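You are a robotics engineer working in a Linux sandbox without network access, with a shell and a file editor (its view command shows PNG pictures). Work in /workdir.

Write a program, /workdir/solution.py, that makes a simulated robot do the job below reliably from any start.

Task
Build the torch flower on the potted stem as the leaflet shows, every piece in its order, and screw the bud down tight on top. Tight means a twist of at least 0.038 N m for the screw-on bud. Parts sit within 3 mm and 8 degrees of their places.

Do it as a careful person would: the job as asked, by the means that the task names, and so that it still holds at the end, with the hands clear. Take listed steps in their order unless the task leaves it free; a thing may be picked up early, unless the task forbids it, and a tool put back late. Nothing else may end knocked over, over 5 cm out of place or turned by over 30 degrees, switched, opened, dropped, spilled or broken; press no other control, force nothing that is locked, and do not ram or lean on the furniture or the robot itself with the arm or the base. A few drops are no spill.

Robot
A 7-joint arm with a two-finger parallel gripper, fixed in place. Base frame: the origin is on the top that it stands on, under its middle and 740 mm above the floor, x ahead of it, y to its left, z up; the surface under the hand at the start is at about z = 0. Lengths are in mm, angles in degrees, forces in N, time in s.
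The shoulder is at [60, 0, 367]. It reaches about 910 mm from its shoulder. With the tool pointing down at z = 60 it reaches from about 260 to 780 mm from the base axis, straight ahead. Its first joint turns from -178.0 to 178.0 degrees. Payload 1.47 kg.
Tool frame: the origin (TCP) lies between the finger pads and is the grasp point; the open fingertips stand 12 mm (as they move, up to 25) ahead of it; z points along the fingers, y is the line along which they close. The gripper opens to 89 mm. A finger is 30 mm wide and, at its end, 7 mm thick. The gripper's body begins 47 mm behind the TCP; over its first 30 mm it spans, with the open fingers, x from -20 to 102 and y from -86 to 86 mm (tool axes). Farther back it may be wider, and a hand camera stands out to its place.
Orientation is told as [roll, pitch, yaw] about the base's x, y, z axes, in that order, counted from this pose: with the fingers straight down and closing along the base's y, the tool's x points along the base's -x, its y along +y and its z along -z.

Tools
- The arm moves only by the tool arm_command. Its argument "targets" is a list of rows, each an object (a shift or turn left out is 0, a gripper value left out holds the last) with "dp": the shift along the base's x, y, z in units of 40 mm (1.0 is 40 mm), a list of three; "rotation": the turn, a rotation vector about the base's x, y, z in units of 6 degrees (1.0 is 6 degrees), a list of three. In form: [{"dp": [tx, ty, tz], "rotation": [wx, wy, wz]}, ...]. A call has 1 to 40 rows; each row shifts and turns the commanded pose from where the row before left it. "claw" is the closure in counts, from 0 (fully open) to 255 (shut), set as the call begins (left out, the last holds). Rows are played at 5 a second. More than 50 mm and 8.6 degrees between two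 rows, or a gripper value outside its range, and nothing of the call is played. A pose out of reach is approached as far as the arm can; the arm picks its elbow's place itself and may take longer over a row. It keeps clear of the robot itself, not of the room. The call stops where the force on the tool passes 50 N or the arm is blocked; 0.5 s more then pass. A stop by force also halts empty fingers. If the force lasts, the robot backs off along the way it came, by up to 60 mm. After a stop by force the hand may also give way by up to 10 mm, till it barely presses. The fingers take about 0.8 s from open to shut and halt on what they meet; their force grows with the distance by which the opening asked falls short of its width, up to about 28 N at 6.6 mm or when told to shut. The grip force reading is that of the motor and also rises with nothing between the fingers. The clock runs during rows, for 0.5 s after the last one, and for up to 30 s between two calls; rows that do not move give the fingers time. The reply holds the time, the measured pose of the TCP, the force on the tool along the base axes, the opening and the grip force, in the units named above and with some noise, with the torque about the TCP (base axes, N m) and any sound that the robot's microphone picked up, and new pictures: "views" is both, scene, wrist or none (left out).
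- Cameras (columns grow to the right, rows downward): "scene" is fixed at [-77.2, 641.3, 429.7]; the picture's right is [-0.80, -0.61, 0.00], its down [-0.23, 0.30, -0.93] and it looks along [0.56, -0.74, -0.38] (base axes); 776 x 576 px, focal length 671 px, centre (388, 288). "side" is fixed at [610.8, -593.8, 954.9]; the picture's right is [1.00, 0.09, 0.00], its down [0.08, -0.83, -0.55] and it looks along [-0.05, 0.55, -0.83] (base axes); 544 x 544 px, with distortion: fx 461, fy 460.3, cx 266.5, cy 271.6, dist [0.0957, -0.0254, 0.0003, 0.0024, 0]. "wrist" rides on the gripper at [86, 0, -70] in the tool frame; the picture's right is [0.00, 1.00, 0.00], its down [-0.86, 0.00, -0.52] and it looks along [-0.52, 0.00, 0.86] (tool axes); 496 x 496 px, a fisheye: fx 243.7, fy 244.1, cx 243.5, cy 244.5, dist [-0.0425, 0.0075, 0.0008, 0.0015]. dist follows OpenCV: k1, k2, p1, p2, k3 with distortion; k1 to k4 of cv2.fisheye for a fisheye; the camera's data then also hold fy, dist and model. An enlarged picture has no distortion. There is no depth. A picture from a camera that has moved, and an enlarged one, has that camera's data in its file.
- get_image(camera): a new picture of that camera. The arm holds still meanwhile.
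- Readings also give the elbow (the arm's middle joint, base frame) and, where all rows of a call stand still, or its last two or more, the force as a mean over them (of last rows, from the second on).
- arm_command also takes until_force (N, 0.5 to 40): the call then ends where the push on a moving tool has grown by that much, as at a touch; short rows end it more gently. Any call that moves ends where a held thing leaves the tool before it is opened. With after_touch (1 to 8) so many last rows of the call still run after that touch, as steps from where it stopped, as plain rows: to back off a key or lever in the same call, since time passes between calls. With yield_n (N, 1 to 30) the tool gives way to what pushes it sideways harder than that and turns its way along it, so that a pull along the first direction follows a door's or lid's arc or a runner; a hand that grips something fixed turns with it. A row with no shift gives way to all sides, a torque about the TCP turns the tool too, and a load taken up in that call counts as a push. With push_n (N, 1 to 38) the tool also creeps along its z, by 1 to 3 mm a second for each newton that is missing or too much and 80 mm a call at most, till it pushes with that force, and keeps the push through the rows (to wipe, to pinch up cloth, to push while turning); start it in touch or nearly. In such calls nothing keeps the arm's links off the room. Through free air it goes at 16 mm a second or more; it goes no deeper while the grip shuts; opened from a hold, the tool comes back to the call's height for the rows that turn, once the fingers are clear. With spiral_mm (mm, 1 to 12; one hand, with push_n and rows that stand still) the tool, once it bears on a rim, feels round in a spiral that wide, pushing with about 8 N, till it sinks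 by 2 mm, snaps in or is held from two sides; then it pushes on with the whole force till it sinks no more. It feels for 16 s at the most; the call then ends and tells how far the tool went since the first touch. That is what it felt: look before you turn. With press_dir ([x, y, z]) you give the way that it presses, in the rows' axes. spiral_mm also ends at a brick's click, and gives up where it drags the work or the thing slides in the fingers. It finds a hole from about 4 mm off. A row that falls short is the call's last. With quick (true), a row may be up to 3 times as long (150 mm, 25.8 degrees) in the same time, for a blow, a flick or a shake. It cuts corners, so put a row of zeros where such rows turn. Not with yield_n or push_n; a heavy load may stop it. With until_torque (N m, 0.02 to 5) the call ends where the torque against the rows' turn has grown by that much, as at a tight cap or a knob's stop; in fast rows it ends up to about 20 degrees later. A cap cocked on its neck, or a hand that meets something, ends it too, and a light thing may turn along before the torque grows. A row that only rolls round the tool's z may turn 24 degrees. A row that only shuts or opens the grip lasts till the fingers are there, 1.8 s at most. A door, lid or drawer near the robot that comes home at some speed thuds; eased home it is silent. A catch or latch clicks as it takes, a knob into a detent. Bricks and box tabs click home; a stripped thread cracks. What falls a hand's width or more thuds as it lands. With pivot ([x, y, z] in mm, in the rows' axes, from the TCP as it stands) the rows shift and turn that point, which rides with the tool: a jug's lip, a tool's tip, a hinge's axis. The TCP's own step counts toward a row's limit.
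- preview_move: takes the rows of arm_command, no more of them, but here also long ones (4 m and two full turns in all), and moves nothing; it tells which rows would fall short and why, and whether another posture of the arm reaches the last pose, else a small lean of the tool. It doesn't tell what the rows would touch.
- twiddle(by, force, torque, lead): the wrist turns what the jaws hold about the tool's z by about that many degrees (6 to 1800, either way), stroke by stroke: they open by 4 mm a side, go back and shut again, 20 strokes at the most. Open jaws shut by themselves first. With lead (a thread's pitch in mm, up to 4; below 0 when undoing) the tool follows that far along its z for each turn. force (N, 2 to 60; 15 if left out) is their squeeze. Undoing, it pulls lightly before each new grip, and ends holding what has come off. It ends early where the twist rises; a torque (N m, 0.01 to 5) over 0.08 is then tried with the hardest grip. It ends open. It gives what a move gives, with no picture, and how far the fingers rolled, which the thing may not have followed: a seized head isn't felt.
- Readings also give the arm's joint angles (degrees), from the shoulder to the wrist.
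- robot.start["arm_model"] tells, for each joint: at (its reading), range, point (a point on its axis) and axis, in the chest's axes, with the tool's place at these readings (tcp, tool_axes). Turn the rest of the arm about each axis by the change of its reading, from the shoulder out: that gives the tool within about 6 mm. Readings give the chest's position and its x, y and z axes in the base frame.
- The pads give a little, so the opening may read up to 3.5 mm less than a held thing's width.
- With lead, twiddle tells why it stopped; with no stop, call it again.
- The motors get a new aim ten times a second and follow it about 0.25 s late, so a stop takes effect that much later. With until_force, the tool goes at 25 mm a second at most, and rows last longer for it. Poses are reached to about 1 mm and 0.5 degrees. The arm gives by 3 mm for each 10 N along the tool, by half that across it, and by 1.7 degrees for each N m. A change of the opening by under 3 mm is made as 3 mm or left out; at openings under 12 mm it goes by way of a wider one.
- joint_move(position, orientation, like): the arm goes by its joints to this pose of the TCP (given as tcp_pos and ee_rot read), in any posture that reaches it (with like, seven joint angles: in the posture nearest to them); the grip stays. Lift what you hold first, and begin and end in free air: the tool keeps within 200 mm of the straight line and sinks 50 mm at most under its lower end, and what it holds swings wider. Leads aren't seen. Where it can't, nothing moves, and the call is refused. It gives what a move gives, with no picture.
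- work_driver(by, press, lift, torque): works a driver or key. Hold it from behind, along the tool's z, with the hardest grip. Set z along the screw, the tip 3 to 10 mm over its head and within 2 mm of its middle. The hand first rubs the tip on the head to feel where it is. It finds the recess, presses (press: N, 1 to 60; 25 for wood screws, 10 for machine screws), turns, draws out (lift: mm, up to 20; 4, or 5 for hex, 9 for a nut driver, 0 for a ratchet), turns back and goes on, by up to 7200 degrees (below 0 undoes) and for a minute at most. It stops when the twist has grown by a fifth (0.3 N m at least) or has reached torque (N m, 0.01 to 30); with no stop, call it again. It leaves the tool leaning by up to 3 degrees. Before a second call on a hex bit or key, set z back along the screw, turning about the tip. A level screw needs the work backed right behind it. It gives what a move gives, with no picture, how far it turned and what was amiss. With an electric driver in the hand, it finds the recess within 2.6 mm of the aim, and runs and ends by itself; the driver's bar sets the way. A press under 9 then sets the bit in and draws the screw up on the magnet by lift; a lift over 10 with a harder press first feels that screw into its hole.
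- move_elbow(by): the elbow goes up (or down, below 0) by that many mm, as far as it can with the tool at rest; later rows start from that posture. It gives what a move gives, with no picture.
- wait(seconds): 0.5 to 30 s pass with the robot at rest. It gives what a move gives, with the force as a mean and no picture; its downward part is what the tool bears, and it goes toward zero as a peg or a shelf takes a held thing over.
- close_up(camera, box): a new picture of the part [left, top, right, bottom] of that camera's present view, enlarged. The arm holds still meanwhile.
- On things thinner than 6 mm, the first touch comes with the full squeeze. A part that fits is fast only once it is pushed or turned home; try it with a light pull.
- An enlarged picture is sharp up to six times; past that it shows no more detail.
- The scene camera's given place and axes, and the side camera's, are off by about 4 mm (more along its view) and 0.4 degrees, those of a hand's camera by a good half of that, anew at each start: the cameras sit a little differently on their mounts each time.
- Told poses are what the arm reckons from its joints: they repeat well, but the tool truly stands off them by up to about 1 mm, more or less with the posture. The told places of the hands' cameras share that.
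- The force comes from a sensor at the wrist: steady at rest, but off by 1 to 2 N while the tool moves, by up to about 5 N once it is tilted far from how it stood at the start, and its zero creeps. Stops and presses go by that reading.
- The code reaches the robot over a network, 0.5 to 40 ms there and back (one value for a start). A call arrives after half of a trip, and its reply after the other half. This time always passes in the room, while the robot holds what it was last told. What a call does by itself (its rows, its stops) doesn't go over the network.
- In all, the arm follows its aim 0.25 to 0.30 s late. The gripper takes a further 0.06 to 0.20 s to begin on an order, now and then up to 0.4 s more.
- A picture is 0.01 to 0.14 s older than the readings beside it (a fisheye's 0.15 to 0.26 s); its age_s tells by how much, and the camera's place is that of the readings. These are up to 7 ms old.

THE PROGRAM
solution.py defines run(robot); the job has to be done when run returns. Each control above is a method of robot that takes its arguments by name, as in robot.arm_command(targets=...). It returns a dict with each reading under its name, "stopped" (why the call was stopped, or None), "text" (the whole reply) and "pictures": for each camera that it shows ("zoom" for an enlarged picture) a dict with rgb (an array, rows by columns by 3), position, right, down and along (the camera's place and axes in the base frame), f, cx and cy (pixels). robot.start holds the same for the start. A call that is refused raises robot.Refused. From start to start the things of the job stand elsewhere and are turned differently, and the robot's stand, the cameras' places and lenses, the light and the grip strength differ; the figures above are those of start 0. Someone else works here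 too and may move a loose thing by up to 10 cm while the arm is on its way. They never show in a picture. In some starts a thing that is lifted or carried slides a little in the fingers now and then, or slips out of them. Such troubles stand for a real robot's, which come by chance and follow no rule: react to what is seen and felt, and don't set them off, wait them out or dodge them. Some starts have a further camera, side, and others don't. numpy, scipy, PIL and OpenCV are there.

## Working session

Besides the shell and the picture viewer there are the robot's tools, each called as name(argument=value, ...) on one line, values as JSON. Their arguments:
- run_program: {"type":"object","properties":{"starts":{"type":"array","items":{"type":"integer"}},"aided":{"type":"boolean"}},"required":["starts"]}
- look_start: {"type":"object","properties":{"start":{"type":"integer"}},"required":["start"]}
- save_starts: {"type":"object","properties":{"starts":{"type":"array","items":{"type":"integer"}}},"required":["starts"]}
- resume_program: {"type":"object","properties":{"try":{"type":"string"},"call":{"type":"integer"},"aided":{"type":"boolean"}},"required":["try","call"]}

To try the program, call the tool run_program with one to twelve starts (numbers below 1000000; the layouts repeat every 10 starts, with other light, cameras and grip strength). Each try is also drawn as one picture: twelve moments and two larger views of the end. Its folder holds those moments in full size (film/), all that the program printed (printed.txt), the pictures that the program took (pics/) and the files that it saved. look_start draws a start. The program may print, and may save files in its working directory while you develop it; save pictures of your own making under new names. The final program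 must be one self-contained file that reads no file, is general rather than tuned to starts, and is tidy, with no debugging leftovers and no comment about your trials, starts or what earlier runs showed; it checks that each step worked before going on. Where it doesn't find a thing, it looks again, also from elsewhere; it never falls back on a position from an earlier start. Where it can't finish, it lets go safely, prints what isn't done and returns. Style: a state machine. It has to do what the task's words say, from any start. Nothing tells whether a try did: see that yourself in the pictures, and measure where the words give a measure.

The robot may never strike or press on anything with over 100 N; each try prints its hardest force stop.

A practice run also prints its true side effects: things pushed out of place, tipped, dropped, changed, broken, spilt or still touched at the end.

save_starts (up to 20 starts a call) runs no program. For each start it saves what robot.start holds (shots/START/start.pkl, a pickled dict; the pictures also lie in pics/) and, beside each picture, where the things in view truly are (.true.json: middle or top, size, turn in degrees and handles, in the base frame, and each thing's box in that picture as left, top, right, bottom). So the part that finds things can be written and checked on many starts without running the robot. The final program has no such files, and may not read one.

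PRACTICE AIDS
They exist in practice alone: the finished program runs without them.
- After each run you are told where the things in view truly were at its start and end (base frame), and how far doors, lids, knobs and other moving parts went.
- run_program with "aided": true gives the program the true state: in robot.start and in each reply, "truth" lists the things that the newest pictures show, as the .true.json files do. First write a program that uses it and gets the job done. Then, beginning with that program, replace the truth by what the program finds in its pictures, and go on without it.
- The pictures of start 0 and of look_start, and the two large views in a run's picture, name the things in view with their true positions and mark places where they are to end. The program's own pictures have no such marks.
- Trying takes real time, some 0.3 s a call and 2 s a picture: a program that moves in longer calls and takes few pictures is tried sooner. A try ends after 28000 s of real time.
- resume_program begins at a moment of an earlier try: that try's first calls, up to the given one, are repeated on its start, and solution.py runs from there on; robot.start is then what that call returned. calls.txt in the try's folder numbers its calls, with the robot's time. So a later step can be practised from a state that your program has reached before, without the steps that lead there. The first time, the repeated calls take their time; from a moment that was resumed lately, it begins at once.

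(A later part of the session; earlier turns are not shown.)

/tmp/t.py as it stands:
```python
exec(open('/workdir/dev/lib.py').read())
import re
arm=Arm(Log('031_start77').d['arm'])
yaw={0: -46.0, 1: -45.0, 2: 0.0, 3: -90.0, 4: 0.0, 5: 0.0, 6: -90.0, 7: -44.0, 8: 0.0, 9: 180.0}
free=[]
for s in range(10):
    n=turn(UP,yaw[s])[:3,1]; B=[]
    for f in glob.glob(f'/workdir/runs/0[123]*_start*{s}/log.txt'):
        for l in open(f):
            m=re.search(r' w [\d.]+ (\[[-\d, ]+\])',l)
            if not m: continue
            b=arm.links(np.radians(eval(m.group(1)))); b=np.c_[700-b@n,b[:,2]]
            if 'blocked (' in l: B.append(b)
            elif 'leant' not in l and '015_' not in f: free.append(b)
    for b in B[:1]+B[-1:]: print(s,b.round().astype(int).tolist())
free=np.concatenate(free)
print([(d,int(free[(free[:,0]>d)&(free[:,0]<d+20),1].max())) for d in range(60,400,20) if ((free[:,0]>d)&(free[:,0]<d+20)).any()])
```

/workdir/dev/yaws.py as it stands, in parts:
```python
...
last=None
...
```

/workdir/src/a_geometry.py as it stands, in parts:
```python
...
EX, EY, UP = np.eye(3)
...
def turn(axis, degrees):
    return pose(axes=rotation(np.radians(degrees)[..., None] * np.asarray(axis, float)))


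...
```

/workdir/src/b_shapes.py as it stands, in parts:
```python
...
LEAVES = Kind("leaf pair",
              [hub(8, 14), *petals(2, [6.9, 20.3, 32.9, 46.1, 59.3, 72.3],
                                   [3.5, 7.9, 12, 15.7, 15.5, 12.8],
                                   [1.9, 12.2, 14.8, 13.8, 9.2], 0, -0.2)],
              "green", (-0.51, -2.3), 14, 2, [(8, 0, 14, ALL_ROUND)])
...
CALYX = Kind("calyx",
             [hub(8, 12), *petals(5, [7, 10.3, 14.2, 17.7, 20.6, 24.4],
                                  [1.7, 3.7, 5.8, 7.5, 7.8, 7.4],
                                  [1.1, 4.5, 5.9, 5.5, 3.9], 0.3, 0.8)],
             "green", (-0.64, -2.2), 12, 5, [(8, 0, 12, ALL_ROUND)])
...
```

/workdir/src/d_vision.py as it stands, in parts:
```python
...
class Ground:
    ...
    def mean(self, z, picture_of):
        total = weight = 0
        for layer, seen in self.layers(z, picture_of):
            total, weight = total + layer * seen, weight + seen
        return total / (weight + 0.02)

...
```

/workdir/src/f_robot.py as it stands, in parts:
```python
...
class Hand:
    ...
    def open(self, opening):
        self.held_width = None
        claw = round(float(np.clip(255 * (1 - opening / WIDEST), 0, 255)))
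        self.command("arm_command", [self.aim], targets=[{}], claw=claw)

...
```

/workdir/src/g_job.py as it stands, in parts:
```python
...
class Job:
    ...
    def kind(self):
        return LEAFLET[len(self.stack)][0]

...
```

```bash
cd /workdir && for r in 87 86 89; do grep " rel " runs/033_start$r/log.txt | sed -n '1p;$p'; done; sed -n '/^TIGHTEN/,$p' runs/033_start87/log.txt | tail -42 | cut -c1-200
```

```text
  turned 0 zero 0.007 z 231.6 pot [502.0, -105.0] -128.0 rel 91.0
  turned 2185 zero 0.000 z 225.9 pot [509.0, -107.0] -150.0 rel 91.0
  turned 0 zero -0.010 z 232.3 pot [346.0, -336.0] -69.0 rel 276.0
  turned 2169 zero -0.010 z 226.0 pot [350.0, -340.0] -81.0 rel 278.0
  turned 0 zero -0.003 z 231.8 pot [342.0, -368.0] 123.0 rel 232.0
  turned 2148 zero -0.010 z 225.8 pot [342.0, -369.0] 120.0 rel 245.0
   c908 1219s arm_c {'targets': 1} [505.3, -104.5, 272.5] F [0.4, 1.2, 2.4] T 0.01 w 23.4 [-7, 2, -6, 124, 0, 54, -15]
  turned 2169 zero 0.003 z 225.8 pot [507.0, -103.0] -138.0 rel 94.0
TIGHTEN 13 screw-on bud real 862s
   c909 1220s arm_c {'targets': 1} [506.0, -104.6, 272.3] F [-0.6, 1.8, 7.4] T 0.01 w 23.4 [-7, 2, -6, 124, 0, 54, -16]
   c910 1222s arm_c {'targets': 4} [506.4, -104.4, 272.3] F [0.9, 2.3, 6.9] T 0.06 w 23.4 [-7, 2, -6, 125, 0, 54, -12]
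   c911 1222s arm_c {'targets': 2} [506.5, -104.6, 272.3] F [1.3, 2.3, 6.8] T 0.0 w 23.4 [-7, 2, -6, 125, 0, 54, -10]
   c912 1223s arm_c {'targets': 2} [506.4, -104.5, 272.5] F [2.2, 1.2, 6.2] T -0.01 w 23.4 [-7, 1, -6, 125, 0, 54, -7]
   c913 1224s arm_c {'targets': 2} [506.8, -105.1, 272.5] F [2.2, 0.6, 6.0] T 0.01 w 23.4 [-7, 1, -6, 125, 0, 54, -5]
   c914 1225s arm_c {'targets': 2} [506.9, -105.5, 272.5] F [2.6, -1.0, 5.6] T 0.05 w 23.4 [-7, 2, -7, 124, 0, 54, -3]
   c915 1226s arm_c {'targets': 2} [506.5, -106.7, 272.4] F [1.7, -1.1, 6.5] T 0.02 w 23.4 [-7, 2, -7, 124, 0, 54, -2]
   c916 1227s arm_c {'targets': 2} [506.0, -107.2, 272.4] F [1.1, -1.9, 6.7] T 0.05 w 23.4 [-7, 2, -7, 124, 0, 54, 0]
  turned 2185 zero 0.003 z 225.8
REGRIP 13 screw-on bud real 876s
   c917 1229s arm_c {'targets': 1, 'claw': 152} [505.9, -107.3, 272.3] F [0.8, -0.1, 0.4] T 0.0 w 36.4 [-7, 2, -7, 124, 0, 54, 0]
  fit#430 screw-on bud 0.99 moved [0.8, -4.2, 0.1] 0.0deg err[-0.9, -0.4, 0.3] tilt 0.0/0 
   c919 1230s arm_c {'targets': 2} [506.5, -106.0, 272.2] F [0.6, 0.1, 0.2] T 0.0 w 36.4 [-7, 2, -7, 124, 0, 54, 0]
   c920 1231s wait {'seconds': 0.5} [506.4, -106.1, 272.2] F [0.7, 0.1, 0.3] T 0.0 w 36.4 [-7, 2, -7, 124, 0, 54, 0]
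   c921 1232s wait {'seconds': 0.5} [506.4, -106.1, 272.2] F [0.7, 0.0, 0.3] T 0.0 w 36.4 [-7, 2, -7, 124, 0, 54, 0]
   c922 1233s wait {'seconds': 0.5} [506.4, -106.1, 272.2] F [0.7, -0.1, 0.3] T 0.0 w 36.4 [-7, 2, -7, 124, 0, 54, 0]
   c923 1234s arm_c {'targets': 1, 'claw': 255} [506.4, -106.3, 272.3] F [0.5, -0.6, 0.4] T -0.01 w 23.4 [-7, 2, -7, 124, 0, 54, 0]
   c924 1235s arm_c {'targets': 1} [506.5, -106.5, 272.2] F [0.1, -0.9, 2.7] T 0.01 w 23.4 [-7, 2, -7, 124, 0, 54, 0]
  turned 2185 zero 0.000 z 225.9 pot [509.0, -107.0] -150.0 rel 91.0
TIGHTEN 13 screw-on bud real 882s
   c925 1236s arm_c {'targets': 1} [507.1, -106.4, 272.2] F [-1.3, -0.9, 9.2] T -0.01 w 23.4 [-7, 2, -7, 124, 0, 54, 1]
   c926 1237s arm_c {'targets': 4} [506.4, -105.5, 272.2] F [-1.5, 0.4, 9.3] T 0.05 w 23.4 [-7, 2, -7, 125, 0, 54, 4]
   c927 1238s arm_c {'targets': 2} [507.6, -104.7, 272.1] F [-1.4, 1.4, 9.1] T 0.06 w 23.4 [-6, 2, -7, 125, 0, 54, 6]
   c928 1239s arm_c {'targets': 2} [507.7, -104.5, 272.0] F [0.9, 1.6, 8.7] T 0.03 w 23.4 [-6, 2, -7, 125, 0, 54, 8]
   c929 1240s arm_c {'targets': 2} [508.2, -104.5, 272.1] F [0.9, 1.0, 8.0] T 0.16 w 23.4 [-6, 2, -7, 124, 0, 54, 10]
   c930 1241s arm_c {'targets': 1, 'claw': 152} [508.1, -104.4, 272.0] F [0.8, -0.2, 0.0] T 0.0 w 36.4 [-6, 2, -7, 124, 0, 54, 10]
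   c931 1242s arm_c {'targets': 4} [505.9, -106.2, 313.0] F [0.7, -0.3, 0.2] T 0.0 w 36.4 [-6, -1, -7, 121, 0, 60, 11]
  turned 2185 zero 0.000 z 225.9
INSPECT 13 screw-on bud real 894s
   c932 1243s arm_c {'targets': 1} [505.8, -106.0, 317.1] F [1.0, -0.1, -0.1] T 0.0 w 36.4 [-6, -1, -7, 120, 0, 61, 11]
   c933 1245s arm_c {'targets': 1, 'claw': 0} [505.9, -106.0, 317.3] F [0.8, -0.1, 0.0] T 0.0 w 88.9 [-6, -1, -7, 120, 0, 61, 11]
   c934 1246s joint {'position': [469.9, -155.9, 325.1], 'like': [-21.5, -15.7, 0.0, 138.4, 3.1, 42.5, -10.0]} [469.7, -156.0, 324.7] F [0.7, 0.2, 0.3] T -0.02 w 88.9 [-20, -16, -1, 138, 3, 43, -10]
   c935 1247s arm_c {'targets': 3} [469.9, -155.8, 324.7] F [0.8, 0.1, 0.4] T -0.02 w 88.9 [-20, -16, -1, 138, 2, 43, -10]
   c937 1249s arm_c {'targets': 5} [495.5, -48.9, 324.6] F [0.6, -0.1, 0.4] T -0.01 w 88.9 [-16, -16, 10, 138, 1, 43, 7]
  fit#431 screw-on bud 0.91 moved [2.0, 2.4, -1.0] 4.1deg err[-1.9, -1.0, -0.7] tilt 0.2/0 
FINISH 13 screw-on bud real 897s
   c939 1250s arm_c {'targets': 1, 'claw': 0} [495.4, -49.2, 324.6] F [0.6, 0.2, 0.4] T -0.02 w 88.9 [-16, -16, 10, 138, 1, 43, 7]
RSS 713 cpu 90 real 897
STACK [('ribbon bow', 0.0), ('leaf pair', -1.5), ('leaf pair', 0.0), ('calyx', -0.0), ('large whorl', 0.1), ('medium whorl', 0.2), ('small whorl', 0.3), ('wide petal cup', -1.6), ('medium petal cup', 
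```

```bash
cd /workdir && ls runs/033_start87 | head -20; ls runs/033_start87/film | head -30; du -sh runs; df -h . | tail -1; cat dev/yaws.py; cat dev/scan.py
```

```text
calls.txt
film
film.png
log.pkl
log.txt
pics
printed.txt
snaps.pkl
solution.py
00_0s.png
01_38s.png
02_103s.png
03_146s.png
04_206s.png
05_292s.png
06_454s.png
07_625s.png
08_813s.png
09_950s.png
10_1110s.png
11_1249s.png
5.5G	runs
/dev/vda        252G  7.0G   75G   9% /
import pickle,glob,sys,numpy as np
d=pickle.load(open(sorted(glob.glob(f'/workdir/runs/{sys.argv[1]}*'))[-1]+'/log.pkl','rb'))
last=None
for i,v in enumerate(d['views']):
    T=[u for u in v['truth'] or [] if 'board' not in u['name'] and np.hypot(*(np.array(u['centre'][:2])-d['pot'][:2,3]))<10]
    if not T: continue
    T.sort(key=lambda u:u['centre'][2]*('pot' not in u['name']))
    s=' '.join(f"{u['name'][:4]}{u['centre'][2]:.0f}:{u['yaw']:.0f}" for u in T if 'sleeve' not in u['name'] and 'moss' not in u['name'])
    if s!=last and (len(sys.argv)<3 or v['state'] in sys.argv[2:]): print(i,v['state'][:4],s)
    last=s
import sys,re,glob,numpy as np
for f in sorted(sum([glob.glob(f'/workdir/runs/{a}*/log.txt') for a in sys.argv[1:]],[])):
    st='';out=[];n=0;last=None
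    for l in open(f):
        if l[0].isupper():
            if last: out.append(last); last=None
            st=l.split()[0]; n=l.split()[1]
        if '!EXC' in l: out.append(f'{n}:{st}:'+l.split()[1])
        m=re.match(r'  fit#\d+ (.*?) (\d\.\d\d) moved (\[.*?\]) (\S+)deg (err\[.*?\])?',l)
        if m:
            mv=np.linalg.norm(eval(m.group(3))); 
            if st=='REACH' and float(m.group(2))<0.4: out.append(f'{n}:reach {m.group(2)} {m.group(5)}')
            if st=='CARRY' and m.group(1)!='stem' and float(m.group(2))>0.7 and (mv>3.5 or float(m.group(4))>9): last=f'{n}:carry {m.group(2)} {mv:.1f}mm {m.group(4)}deg'
    print(f.split('/')[-2],n,out)
```

```bash
cd /workdir && cat > dev/bias.py <<'E'
# fit yaw error (mine - truth) at the last inspect of each piece, and measured deviation from the leaflet
import sys,re,glob,collections,numpy as np
E=collections.defaultdict(list); M=collections.defaultdict(list)
for f in sorted(sum([glob.glob(f'/workdir/runs/{a}*/log.txt') for a in sys.argv[1:]],[])):
    st='';last={}
    for l in open(f):
        if l.startswith('STACK'):
            for k,v in eval(l[6:]): M[k].append(v)
        elif l[0].isupper(): st=l.split()[0]; n=l.split()[1]; best=0
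        m=re.match(r'  fit#\d+ (.*?) (\d\.\d\d) moved .*yawerr (\S+)',l)
        if m and st=='INSPECT' and float(m.group(2))>best: best=float(m.group(2)); last[n,m.group(1)]=float(m.group(3))
    for (n,k),v in last.items():
        if abs(v)<15: E[k].append(v)
for k in E: print(k.ljust(18),'fit-truth %.1f sd %.1f n %d'%(np.mean(E[k]),np.std(E[k]),len(E[k])),' measured dev %.1f sd %.1f'%(np.mean(M[k]),np.std(M[k])))
E
python dev/bias.py 030 031 033; python dev/yaws.py 033_start87 inspect regrip | tail -22 | cut -c1-170
```

```text
ribbon bow         fit-truth -0.1 sd 0.2 n 6  measured dev 0.0 sd 0.0
leaf pair          fit-truth -0.0 sd 0.2 n 16  measured dev -0.5 sd 1.2
calyx              fit-truth 0.9 sd 0.2 n 8  measured dev -0.6 sd 1.5
large whorl        fit-truth 0.6 sd 0.2 n 8  measured dev -0.1 sd 0.4
medium whorl       fit-truth 0.5 sd 0.3 n 8  measured dev 0.4 sd 0.3
small whorl        fit-truth 0.8 sd 0.3 n 8  measured dev -0.2 sd 0.9
wide petal cup     fit-truth 1.3 sd 0.4 n 8  measured dev -1.1 sd 0.9
medium petal cup   fit-truth 1.2 sd 0.4 n 8  measured dev -1.6 sd 1.3
narrow petal cup   fit-truth 1.3 sd 0.3 n 8  measured dev -1.3 sd 1.2
164 insp weig118:-128 ribb57:159 leaf71:-22 leaf101:69 caly128:-129 larg142:-172 medi157:8 smal176:-81
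174 insp weig118:-128 ribb57:159 leaf71:-22 leaf101:69 caly128:-129 larg142:-172 medi157:7 smal176:-86 wide196:0
189 insp weig118:-128 ribb57:159 leaf71:-22 leaf101:69 caly128:-129 larg142:-172 medi157:7 smal176:-86 wide196:-2 medi212:139
193 insp weig118:-128 ribb57:159 leaf71:-22 leaf101:70 caly128:-129 larg142:-172 medi157:8 smal176:-86 wide196:-2 medi212:145
199 insp weig118:-128 ribb57:159 leaf71:-22 leaf101:70 caly128:-129 larg142:-172 medi157:8 smal176:-86 wide196:-2 medi212:145 narr227:-179
210 insp weig118:-128 ribb57:159 leaf71:-22 leaf101:69 caly128:-129 larg142:-172 medi157:7 smal176:-86 wide196:-2 medi212:145 narr227:-179 scre260:-37
213 regr weig118:-131 ribb57:156 leaf71:-26 leaf101:66 caly128:-133 larg142:-176 medi157:4 smal176:-89 wide196:-5 medi212:143 narr227:179 scre259:95
215 regr weig118:-131 ribb57:156 leaf71:-26 leaf101:66 caly128:-133 larg142:-176 medi157:4 smal176:-89 wide196:-5 medi212:143 narr227:179 scre259:28
216 regr weig118:-132 ribb57:155 leaf71:-26 leaf101:65 caly128:-133 larg142:-176 medi157:3 smal176:-89 wide196:-6 medi212:142 narr227:178 scre259:-136
218 regr weig118:-132 ribb57:155 leaf71:-26 leaf101:65 caly128:-133 larg142:-176 medi157:3 smal176:-89 wide196:-6 medi212:142 narr227:178 scre258:-5
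220 regr weig118:-132 ribb57:155 leaf71:-26 leaf101:65 caly128:-133 larg142:-176 medi157:3 smal176:-89 wide196:-6 medi212:142 narr227:178 scre257:125
222 regr weig118:-132 ribb57:155 leaf71:-27 leaf101:65 caly128:-134 larg142:-177 medi157:3 smal176:-90 wide196:-6 medi212:142 narr227:178 scre257:-105
224 regr weig118:-133 ribb57:155 leaf71:-27 leaf101:65 caly128:-134 larg142:-177 medi157:3 smal176:-90 wide196:-6 medi212:141 narr227:178 scre256:25
226 regr weig118:-133 ribb57:155 leaf71:-27 leaf101:65 caly128:-134 larg142:-177 medi157:3 smal176:-90 wide196:-6 medi212:141 narr227:178 scre255:155
228 regr weig118:-134 ribb57:154 leaf71:-28 leaf101:64 caly128:-135 larg142:-178 medi157:2 smal176:-91 wide196:-7 medi212:140 narr227:177 scre255:-8
229 regr weig118:-134 ribb57:154 leaf71:-28 leaf101:64 caly128:-135 larg142:-178 medi157:2 smal176:-91 wide196:-7 medi212:140 narr227:177 scre255:-75
231 regr weig118:-134 ribb57:153 leaf71:-28 leaf101:64 caly128:-135 larg142:-178 medi157:2 smal176:-91 wide196:-7 medi212:140 narr227:176 scre254:55
233 regr weig118:-134 ribb57:153 leaf71:-28 leaf101:64 caly128:-135 larg142:-178 medi157:2 smal176:-91 wide196:-7 medi212:140 narr227:176 scre254:-1
234 regr weig118:-135 ribb57:152 leaf71:-29 leaf101:63 caly128:-136 larg142:-179 medi157:1 smal176:-92 wide196:-8 medi212:139 narr227:175 scre254:-29
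235 regr weig118:-138 ribb57:149 leaf71:-32 leaf101:60 caly128:-139 larg142:178 medi157:-2 smal176:-95 wide196:-11 medi212:136 narr227:172 scre254:-44
236 regr weig118:-150 ribb57:137 leaf71:-44 leaf101:48 caly128:-151 larg142:166 medi157:-14 smal176:-107 wide196:-23 medi212:124 narr227:160 scre254:-59
237 insp weig118:-159 ribb57:129 leaf71:-53 leaf101:39 caly128:-160 larg142:157 medi157:-23 smal176:-116 wide196:-32 medi212:115 narr227:152 scre254:-68
```

```bash
cd /workdir && grep -il leaflet dev/*.py | head -20; ls v | head -50; ls start0 start0/pics shots | head -50
```

```text
dev/bias.py
dev/dbg.py
dev/t10.py
dev/t11.py
dev/t12.py
dev/t13.py
dev/t32.py
dev/t33.py
dev/t45.py
dev/t6.py
a.png
b.png
leaflet.png
scene0.png
scene1.png
side0.png
side1.png
wrist0.png
wrist1.png
shots:
0
1
10
11
12
13
14
15
16
17
18
19
2
3
4
5
6
7
8
9

start0:
pics

start0/pics:
000_scene.json
000_scene.png
000_side.json
000_side.png
000_wrist.json
000_wrist.png
```

```bash
cd /workdir && for t in 10 11 12 13; do echo "--- $t"; cut -c1-220 dev/t$t.py | head -30; done
```

```text
--- 10
exec(open('/workdir/dev/lib.py').read())
for s in map(int,sys.argv[1:]):
    D=pickle.load(open(f'runs/009_start{s}/log.pkl','rb')); lens=Lens(); V=[mkview(l,lens) for l in D['log']]
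    S=[v for v in V if v.tag=='survey']; T=[v for v in V if v.tag=='tile']
    c=np.concatenate([v.chroma()[(v.colour('wood')*v.unhidden())>.5] for v in S]); lens.cast=np.median(c,0)-WOOD
    for v in S: v.maps.clear()
    t0=time.time(); G=Ground(S); tp=[t for t in D['known'] if 'pot' in t['name']][0]
    fs=[Fit(POT,p,[v for v in T if v.shows(p[:3,3]+[0,0,30])],5,(.01,.01,.01,10,10,.01)) for p in G.pots()]; f=max(fs,key=lambda f:f.match)
    pot2,q=calibrate(lens,f.pose,[(STEM if v.tag=='tip' else POT,v) for v in V if v.tag in('tip','pot')][:6]+[(POT,v) for v in T if v.shows(f.middle)])
    print(s,'pot',np.array([f.match for f in fs]),pot2[:2,3]-tp['centre'][:2],'yaw',tp['yaw'],round(q,2),lens.cast,'t',round(time.time()-t0,1)); t0=time.time()
    B=G.boards()
    things=[Thing(POT,pot2),Thing(STEM,pot2)]; out=[]
    for k in sorted([k for k,_ in LEAFLET],key=lambda k:-k.extent):
        t0=time.time(); f=find_part(k,T,things)
        if f is None: out.append(f'{k.name} MISSING'); continue
        things.append(f); t=min([t for t in D['known'] if t['name']==k.name],key=lambda t:norm(t['centre']-f.middle))
        ti=tilt(f.pose); et=min(abs(ti-t['tilt']),abs(180-ti-t['tilt'])) if k.two_way else abs(ti-t['tilt']); e=norm(t['centre']-f.middle)
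        out.append(f"{k.name[:8]} {f.match:.2f}"+(f" e{e:.0f}/{et:.0f}" if e>4.5 or et>3 else '')+(f' {time.time()-t0:.0f}s' if time.time()-t0>2.5 else ''))
    print('  ','; '.join(out),flush=True)
    pickle.dump((G.furniture(),B,[(t.kind.name,t.pose) for t in things]),open(f'dev/scene{s}.pkl','wb'))
--- 11
exec(open('/workdir/dev/lib.py').read())
K={k.name:k for k,_ in LEAFLET}
for s in map(int,sys.argv[1:]):
    D=pickle.load(open(f'runs/009_start{s}/log.pkl','rb')); lens=Lens(); V=[mkview(l,lens) for l in D['log']]
    S=[v for v in V if v.tag=='survey']; tp=np.array([t for t in D['known'] if 'pot' in t['name']][0]['centre'],float); tp[2]=42
    c=np.concatenate([v.chroma()[(v.colour('wood')*v.unhidden())>.5] for v in S]); lens.cast=np.median(c,0)-WOOD
    for v in S: v.maps.clear()
    print(s,[int(norm(p[:2,3]-tp[:2])) for p in Ground(S).pots()],end=' ')
    B=[{c:blobs(v,c) for c in PART_COLOURS+('pot',)} for v in S]
    for t in D['known']:
        if t['name'] in K or 'pot' in t['name']:
            c=np.array(t['centre'],float); col=K[t['name']].colour if t['name'] in K else 'pot'
            if col=='pot': c[2]=42
            r=[any(norm(p[0][:2]-c[:2])<p[1]+25 for p in b[col]) for v,b in zip(S,B) if v.shows(c) and norm(v.eye[:2]-c[:2])<480]
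            if sum(r)<len(r): print(t['name'][:8],f'{sum(r)}/{len(r)}',end='; ')
    print({c:sum(len(b[c]) for b in B) for c in B[0]})
--- 12
exec(open('/workdir/dev/lib.py').read())
K={k.name:k for k,_ in LEAFLET}; K['pot']=POT; K['stem']=STEM
for s in map(int,sys.argv[1:]):
    D=pickle.load(open(f'runs/009_start{s}/log.pkl','rb')); H,B,T=pickle.load(open(f'dev/scene{s}.pkl','rb'))
    T=[Thing(K[n],p) for n,p in T]; T=T[:2]+[t for t in T[2:] if any(u['name']==t.kind.name and norm(u['centre']-t.middle)<9 for u in D['known'])]
    class G: furniture=lambda:H; boards=lambda:B
    fixed=Room.fixtures(G,T); arm=Arm(D['start'])
    pot=T[0].pose; z=SOIL; stack=[T[0]]; loose=T[2:]; print(s,'pot',pot[:2,3])
    for k,yaw in LEAFLET:
        seat=raised(pot,z if k is not BUD else 233)@turn(UP,yaw); z+=k.rise
        t=next((t for t in loose if t.kind is k),None)
        if t:
            loose.remove(t); t0=time.time(); seats=seat@spins(k if k is not BOW else MOSS)
            p=Planner(arm,seats,Room(fixed,loose+stack+[T[1]]),Room(fixed,loose+stack),[],False).best(t)
            r=norm(t.middle[:2]-[60,0])
            if p:
                g=inverse(p.thing.pose)@p.pick; i=np.argmin(np.abs(p.grasps.poses-g).sum((1,2)))
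                print(f'  {k.name[:9]:9} r{r:.0f} t{tilt(t.pose):.0f} cost {p.cost:.1f} lean {p.grasps.leans[i]} wtilt {180-tilt(p.pick):.0f} con {p.grasps.contact[i]:.1f} drop {max(0,STEM_TOP-seat[2,3]-p.grasps.stem_roo
            else: print('  ',k.name,r,tilt(t.pose),'NO PLAN')
        stack.append(Thing(k,seat))
--- 13
exec(open('/workdir/dev/lib.py').read())
K={k.name:k for k,_ in LEAFLET}; K['pot']=POT; K['stem']=STEM
ims=[]
for s in (20,21,25,27,28,29):
    D=pickle.load(open(f'runs/009_start{s}/log.pkl','rb')); H,B,T=pickle.load(open(f'dev/scene{s}.pkl','rb'))
    T=[Thing(K[n],p) for n,p in T]
    class G: furniture=lambda:H; boards=lambda:B
    room=Room(Room.fixtures(G,T),T); t=[t for t in T if t.kind is BUD][0]; x,y=room.cells(t.middle)
    ims.append(np.dstack([np.clip(room.near[x-50:x+50,y-50:y+50]*4+30,0,255).astype(np.uint8)[::-1,::-1]]*3))
    V=[mkview(l,Lens()) for l in D['log'] if l['tag']=='tile']; v=min([v for v in V if v.shows(t.middle)],key=lambda v:norm((v.eye-t.middle)[:2]))
    g=np.arange(100,-100,-.5); ims.append(sample(v.rgb,v.project(lattice(t.middle[0]+g,t.middle[1]+g,[15])).reshape(400,400,2)))
sheet(ims,'v/a.png',6,300)
```

View /workdir/v/leaflet.png

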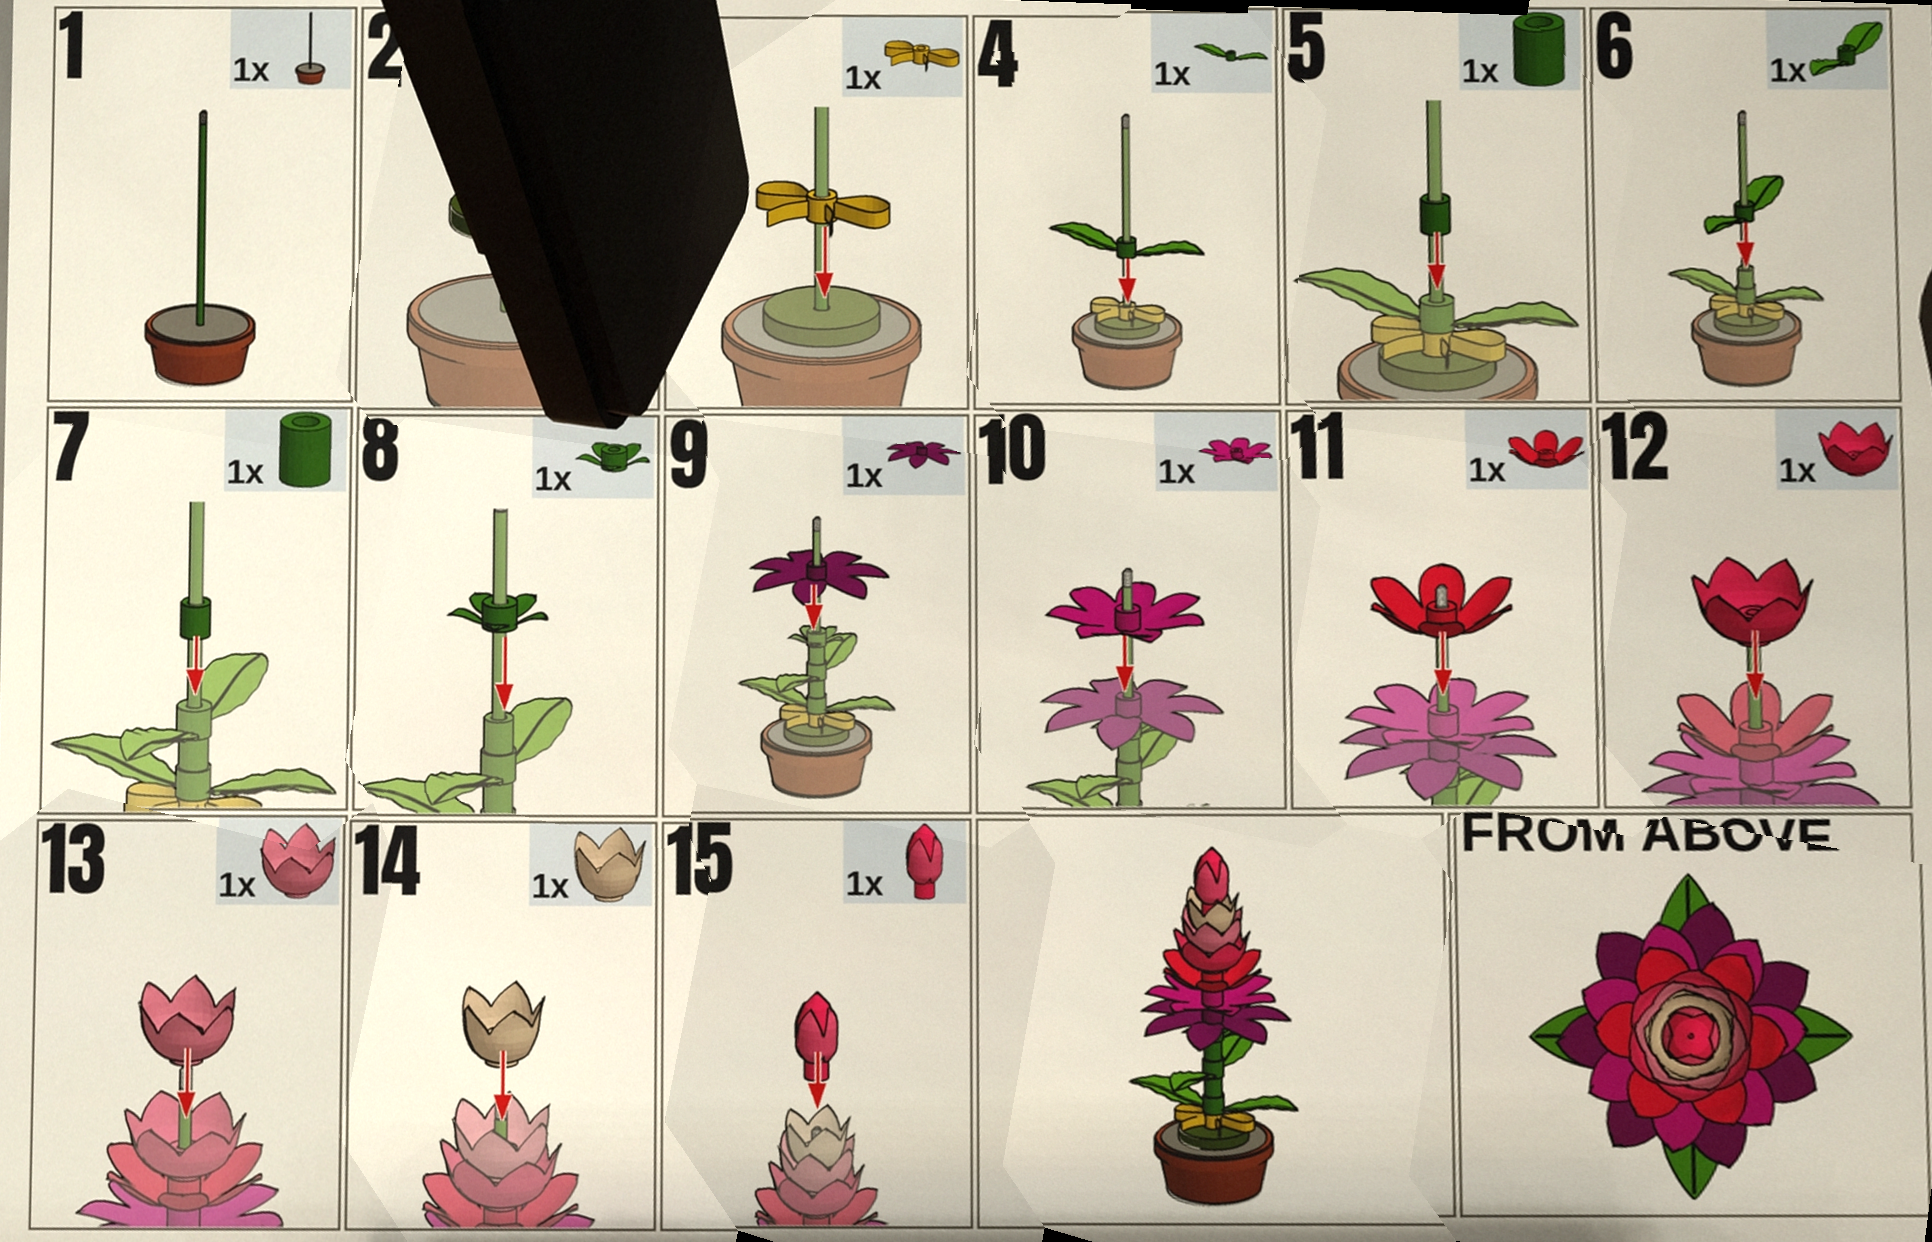

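```bash
cd /workdir && cat > dev/t50.py <<'E'
exec(open('/workdir/dev/lib.py').read())
from scipy.optimize import minimize
im=cv2.imread('v/leaflet.png')[...,::-1]
def sil(kind,yaw,p,shape,k):
    az,el,s,u,v=p
    R=(turn(EX,el-90)@turn(UP,-az+yaw))[:3,:3]; q=kind.mesh.vertices@R.T
    xy=np.c_[u+s*q[:,0],v-s*q[:,1]]*k; m=np.zeros(shape,np.uint8)
    for f in kind.mesh.quads: cv2.fillConvexPoly(m,np.int32(xy[f]*16),1,8,4)
    return m
def fit(kind,box,p0,yaws,maskf):
    k=5; c=cv2.resize(im[box[1]:box[3],box[0]:box[2]],None,fx=k,fy=k,interpolation=cv2.INTER_CUBIC); M=maskf(c.astype(int)); out=[]
    for y in yaws:
        f=lambda x:-(lambda m:(m&M).sum()/(m|M).sum())(sil(kind,y,(30,*x),M.shape,k)>0)
        r=minimize(f,p0,method='Nelder-Mead',options=dict(initial_simplex=np.array(p0)+np.r_[[np.zeros(4)],np.diag([4,.1,2,2])],xatol=.05,fatol=1e-4))
        out.append((y,round(-r.fun,3)))
    print(kind.name,out,r.x)
dark=lambda c:(c[...,0]<95)&(c[...,2]<70)
fit(CALYX,(440,585,560,636),(20,2.2,59,40),range(-18,25,6),dark)
fit(LEAVES,(1040,215,1215,262),(20,1.2,86,39),range(-9,10,3),lambda c:(c[...,0]<110)&(c[...,2]<70))
E
python dev/t50.py
```

```text
calyx [(-18, np.float64(0.624)), (-12, np.float64(0.675)), (-6, np.float64(0.74)), (0, np.float64(0.819)), (6, np.float64(0.885)), (12, np.float64(0.807)), (18, np.float64(0.728)), (24, np.float64(0.664))] [21.17  2.2  67.36 41.41]
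leaf pair [(-9, np.float64(0.747)), (-6, np.float64(0.777)), (-3, np.float64(0.811)), (0, np.float64(0.847)), (3, np.float64(0.886)), (6, np.float64(0.913)), (9, np.float64(0.893))] [26.19  1.17 86.76 39.5 ]
```

```bash
cd /workdir && sed -n 1,290p src/d_vision.py
```

```text
# ---------------------------------------------------------------------------------------------
# Seeing.  Parts are found by colour, then their meshes are drawn onto the pictures' edges.
# ---------------------------------------------------------------------------------------------

WOOD = np.array([0.18, -0.35])
CLOTH, WALL = 85.0, 1000.0  # the heights given to what is neither wood nor a part


def above(value, level, softness):
    return np.clip((value - level) / softness + 0.5, 0, 1)


def colour_map(a, b, colour):
    """How well the log chroma a (red to green) and b (blue to green) suit a colour family."""
    off_wood = b + 1.95 * a
    if colour == "green":
        return above(-a, -0.02, 0.15) * above(-off_wood, 0.5, 0.3) * above(-b, 0.1, 0.2)
    if colour == "yellow":
        return above(a, 0.02, 0.1) * above(-off_wood, 0.42, 0.3)
    if colour == "pink":
        return above(off_wood, 0.65, 0.3) * above(b, -0.25, 0.2)
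    if colour == "beige":
        return (above(off_wood, 0.05, 0.06) * above(-off_wood, -0.5, 0.2) * above(a, 0.085, 0.04)
                * above(a + b, -0.115, 0.08) * above(-a, -0.33, 0.08))
    if colour == "clay":
        return above(a, 0.45, 0.2) * above(-b, 0.25, 0.2) * above(off_wood, 0.3, 0.2)
    if colour == "pot":
        soil = above(-abs(a + 0.02), -0.11, 0.06) * above(-abs(b + 0.06), -0.15, 0.08)
        return np.maximum(colour_map(a, b, "clay"), soil)
    if colour == "stem":
        return np.maximum(colour_map(a, b, "green"), above(b, -0.2, 0.15) * above(-a, -0.2, 0.1))
    if colour == "blue":
        return above(b - a, 0.15, 0.1) * above(b, 0, 0.1)
    return above(a, 0.07, 0.04) * above(-b, 0.21, 0.06) * above(-abs(off_wood), -0.35, 0.1)


def sample(image, pixels):
    pixels = pixels.astype(np.float32)
    return cv2.remap(image, pixels[..., 0], pixels[..., 1], cv2.INTER_LINEAR)


def disc(radius):
    return cv2.getStructuringElement(cv2.MORPH_ELLIPSE, (2 * int(radius) + 1,) * 2)


class Lens:
    """What is learnt about the hand camera: its true seat and its colour cast."""

    def __init__(self):
        self.seat, self.cast, self.calibrated = np.eye(4), np.zeros(2), False

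    def learn_cast(self, views):
        wood = np.concatenate([view.chroma(smooth(view))[view.colour("wood") * view.unhidden() > 0.5]
                               for view in views])
        if len(wood):
            self.cast = self.cast + np.median(wood, 0) - WOOD


def blurred(rgb):
    return cv2.GaussianBlur(rgb.astype(np.float32), (0, 0), 0.8)


@functools.lru_cache(12)
def smooth(view):
    return blurred(view.rgb)


class View:
    """A picture of the hand camera, with the tool's pose and opening when it was taken."""

    def __init__(self, picture, tool, opening, lens):
        self.rgb, self.tool, self.opening, self.lens = picture["rgb"], tool, opening, lens
        self.size = np.array(self.rgb.shape[1::-1])
        self.focal = np.array([picture["f"], picture.get("fy", picture["f"])])
        self.centre = np.array([picture["cx"], picture["cy"]]) - 0.5
        fisheye = picture.get("model") == "fisheye"
        self.fisheye = np.r_[picture["dist"][::-1], 1] if fisheye else None
        self.maps = {}

    @property
    def pose(self):
        return self.tool @ CAMERA @ self.lens.seat

    @property
    def eye(self):
        return self.pose[:3, 3]

    def project(self, points):
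        where = self.pose
        p = (points - where[:3, 3]) @ where[:3, :3]
        if self.fisheye is None:
            return p[..., :2] / np.maximum(p[..., 2:], 1) * self.focal + self.centre
        off_axis = norm(p[..., :2]) + 1e-9
        angle = np.arctan2(off_axis, p[..., 2])
        scale = angle * np.polyval(self.fisheye, angle ** 2) / off_axis
        return p[..., :2] * scale[..., None] * self.focal + self.centre

    def rays(self, pixels):
        p = (pixels - self.centre) / self.focal
        depth = np.ones(p.shape[:-1])
        if self.fisheye is not None:
            angle = off_axis = norm(p) + 1e-9
            for _ in range(6):
                angle = off_axis / np.polyval(self.fisheye, angle ** 2)
            depth = off_axis / np.tan(angle)
        return unit(np.concatenate([p, depth[..., None]], -1)) @ self.pose[:3, :3].T

    def on_level(self, pixels, z):
        rays = self.rays(pixels)
        return self.eye + rays * (z - self.eye[2]) / np.minimum(rays[..., 2:], -0.05)

    def pixel_size(self, point):
        across = unit(np.cross(point - self.eye, self.pose[:3, 0]))
        return 1 / (norm(self.project(point + across) - self.project(point)) + 1e-9)

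    def chroma(self, rgb):
        log = np.log(rgb + 4)
        return log[..., ::2] - log[..., 1:2] - self.lens.cast.astype(np.float32)

    def colour(self, colour):
        if self.maps.get(colour, (None,))[0] is not self.lens.cast:
            lit = above(smooth(self).max(-1), 30 if colour == "beige" else 7, 6)
            share = colour_map(*np.moveaxis(self.chroma(smooth(self)), -1, 0), colour) * lit
            self.maps[colour] = self.lens.cast, np.uint8(255 * share)
        return self.maps[colour][1] / np.float32(255)

    def behind_hand(self, points):
        return behind_hand(carry(inverse(self.tool), points), self.opening,
                           (CAMERA @ self.lens.seat)[:3, 3])

    def unhidden(self):
        """The pixels that show the room and not the hand."""
        if "room" not in self.maps:
            rays = self.rays(lattice(*(np.arange(2, n, 4) for n in self.size)))
            shown = ~self.behind_hand(self.eye + 300 * rays) & (rays @ self.pose[:3, 2] > 0.5)
            shown = cv2.erode(shown.reshape(self.size[0] // 4, -1).T.astype(np.uint8), disc(1))
            self.maps["room"] = cv2.resize(shown, tuple(self.size))
        return self.maps["room"]

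    def shows(self, point):
        return sample(self.unhidden(), self.project(point)[None, None])[0, 0] > 0.5

    def silhouette(self, mesh, where):
        """The mesh's pixels, the places of its vertices and which of its quads face one way."""
        pixels = self.project(carry(where, mesh.vertices))
        corners = pixels[mesh.quads]
        one, other = corners[:, 2] - corners[:, 0], corners[:, 3] - corners[:, 1]
        facing = one[:, 0] * other[:, 1] > one[:, 1] * other[:, 0]
        mask = np.zeros(self.size[::-1], np.uint8)
        near = (corners.max(1) > 0).all(1) & (corners.min(1) < self.size).all(1)
        for quad in np.round(np.clip(corners[facing & near], -2000, 2000) * 16).astype(np.int32):
            cv2.fillConvexPoly(mask, quad, 1, cv2.LINE_8, 4)
        return mask, pixels, facing

    def covered_by(self, things):
        bits = np.packbits(np.zeros(self.size[::-1], np.uint8))
        for thing in things:
            key = (thing.kind.name, thing.pose.tobytes())
            if key not in self.maps:
                self.maps[key] = np.packbits(self.silhouette(thing.kind.mesh, thing.pose)[0])
            bits |= self.maps[key]
        return cv2.dilate(np.unpackbits(bits, count=self.size.prod()).reshape(self.size[::-1]), disc(3))


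def behind_hand(points, opening, eye=CAMERA[:3, 3]):
    """Which points, given in the tool's frame, the hand hides from its camera."""
    way = points - eye + 1e-9
    hidden = np.zeros(points.shape[:-1], bool)
    for low, high in np.concatenate([finger_boxes(opening), BODY_BOXES[:2]]):
        a, b = (low - 0.7 - eye) / way, (high + 0.7 - eye) / way
        enter, leave = np.minimum(a, b).max(-1), np.maximum(a, b).min(-1)
        hidden |= (enter < leave) & (enter > 0) & (enter < 1)
    return hidden


def outline(view, mesh, where, blocked):
    """Visible points of a mesh's outline, with their pixels and outward normals."""
    mask, pixels, facing = view.silhouette(mesh, where)
    turning = np.flatnonzero(facing[mesh.neighbours[:, 0]] != facing[mesh.neighbours[:, 1]])
    runs = np.diff(pixels[mesh.edges[turning]], axis=1)[:, 0]
    lengths = np.minimum(norm(runs), 2000) + 1e-9
    ends = np.cumsum(lengths)
    marks = np.arange(1, lengths.sum(), np.clip(math.sqrt(mask.sum()) / 25, 2, 6))
    i = np.searchsorted(ends, marks)
    back = ((ends[i] - marks) / lengths[i])[:, None]
    first, second = mesh.vertices[mesh.edges[turning[i]].T]
    points = carry(where, first * back + second * (1 - back))
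    at, normals = view.project(points), unit(runs[i][:, ::-1] * [1, -1])
    inward = pixels[mesh.quads[mesh.neighbours[turning[i]]]].mean((1, 2)) - at
    normals *= -np.sign(np.sum(normals * inward, -1, keepdims=True))
    outer, inner = (tuple(np.clip(np.round(at + step * normals), 0, view.size - 1).astype(int).T[::-1])
                    for step in (2.2, -2.0))
    seen = ((at > 4) & (at < view.size - 5)).all(1) & (mask[inner] > mask[outer]) & (blocked[outer] == 0)
    seen &= ~view.behind_hand(points)
    return points[seen], at[seen], normals[seen]


def edge_planes(view, kind, where, reach, blocked):
    """Looks for the picture's edge within reach (mm) of each point of the outline.

    Returns rows of: the point, the direction in which its edge was sought, how far away it
    lies (mm), how plain it is (0 to 1) and the size of a pixel there.
    """
    points, at, normals = outline(view, kind.mesh, where, blocked)
    if len(points) < 5:
        return np.zeros((0, 9))
    pull = np.stack([np.sum((view.project(points + 0.1 * e) - at) * normals, -1) * 10
                     for e in np.eye(3)], -1)
    pixel = 1 / (norm(pull) + 1e-9)
    span = max(2, math.ceil(reach / np.median(pixel))) + 3
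    steps = np.arange(-span, span + 1.0)
    lines = at[:, None] + normals[:, None] * steps[:, None]
    side = normals[:, None, ::-1] * [1.2, -1.2]
    profile = sum(sample(smooth(view), lines + k * side) for k in (-1, 0, 1)) / 3
    slope = norm(profile[:, 2:] - profile[:, :-2])
    before, here, after = slope[:, :-2], slope[:, 1:-1], slope[:, 2:]
    colour = sample(view.colour(kind.colour), lines)
    inside, outside = colour[:, :-4], colour[:, 4:]
    plain = (here >= before) & (here > after)
    plain = plain * here / (here + 8) * (0.04 + 0.3 * inside + 0.66 * np.maximum(inside - outside, 0))
    best = np.arange(len(at)), (plain * np.exp(-(steps[2:-2] / (span - 2)) ** 2)).argmax(1)
    bulge = np.minimum(before[best] - 2 * here[best] + after[best], -1e-6)
    offset = steps[2:-2][best[1]] + np.clip((before[best] - after[best]) / (2 * bulge), -0.5, 0.5)
    return np.c_[points, unit(pull), offset * pixel, plain[best], pixel]


def robust_step(columns, rows, reach, known, spread):
    """The change of the unknowns that best closes the gaps, heeding what is known of them."""
    gaps, noise = rows[:, 6], np.hypot(0.25, 0.7 * rows[:, 8])
    step = np.zeros(len(known))
    for _ in range(4):
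        miss = (gaps - columns @ step) / np.maximum(0.35 * reach, noise)
        weight = rows[:, 7] / (3 * noise ** 2 * (1 + miss ** 2))
        step = np.linalg.solve(columns.T @ (columns * weight[:, None]) + np.diag(spread ** -2.0),
                               columns.T @ (weight * gaps) - known / spread ** 2)
    return step


class Fit(Thing):
    """A part's pose, drawn onto the edges of pictures from a guess.

    spread: how far the guess may be off, as turns (degrees) and shifts (mm) along the frame's axes.
    match:  the share of the visible outline that lies on an edge of the part's colour.
    Each of several pictures may be off by a little shift of its own, as the arm's readings are.
    """

    def __init__(self, kind, guess, views, reach, spread, others=(), frame=np.eye(4)):
        super().__init__(kind, guess)
        start, axes, self.match = self.middle, frame[:3, :3], 0.0
        slack = [0.2 + norm(start - view.eye) / 1000 if views[1:] else 0.01 for view in views]
        spread = np.r_[np.radians(spread[:3]), spread[3:], np.repeat(slack, 3)]
        blocked, shifts = [view.covered_by(others) for view in views], np.zeros((len(views), 3))
        for reach in np.geomspace(reach, 0.6, 4 + int(reach)):
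            found = [edge_planes(view, kind, shifted(self.pose, shift), reach, mask)
                     for view, shift, mask in zip(views, shifts, blocked)]
            if sum(map(len, found)) < 12:
                self.match = 0.0
                return
            rows, middle = np.concatenate(found), self.middle
            columns = np.c_[np.cross(rows[:, :3] - middle, rows[:, 3:6]) @ axes, rows[:, 3:6] @ axes,
                            block_diag(*(edges[:, 3:6] for edges in found))]
            known = np.r_[rotation_vector(self.pose[:3, :3] @ guess[:3, :3].T) @ axes,
                          (middle - start) @ axes, shifts.ravel()]
            step = robust_step(columns, rows, reach, known, spread)
            self.pose = (pose(middle + axes @ step[3:6], rotation(axes @ step[:3]))
                         @ shifted(self.pose, -middle))
            shifts += step[6:].reshape(-1, 3)
            close = np.abs(rows[:, 6] - columns @ step) < 0.4 + 0.7 * rows[:, 8]
            self.match = np.mean(close * np.minimum(rows[:, 7] / 0.15, 1))


def calibrate(lens, pot, sightings):
    """Finds the camera's true seat, and the pot, from pictures of the stem and the pot."""
    total = np.zeros(8)
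    spread = np.r_[[math.radians(0.3)] * 3, [2.5] * 3, 10, 10]
    for reach in (7, 5, 4, 3, 2, 1, 0.6, 0.5):
        rows, columns = [], []
        for kind, view in sightings:
            found = edge_planes(view, kind, pot, reach, view.covered_by(()))
            ways, axes = found[:, 3:6], view.pose[:3, :3]
            rows.append(found)
            columns.append(np.c_[-np.cross(found[:, :3] - view.eye, ways) @ axes,
                                 -ways @ axes, ways[:, :2]])
        rows, columns = np.concatenate(rows), np.concatenate(columns)
        step = robust_step(columns, rows, reach, total, spread)
        total += step
        lens.seat, pot = pose(total[3:6], rotation(total[:3])), shifted(pot, (*step[6:], 0))
    return pot
```

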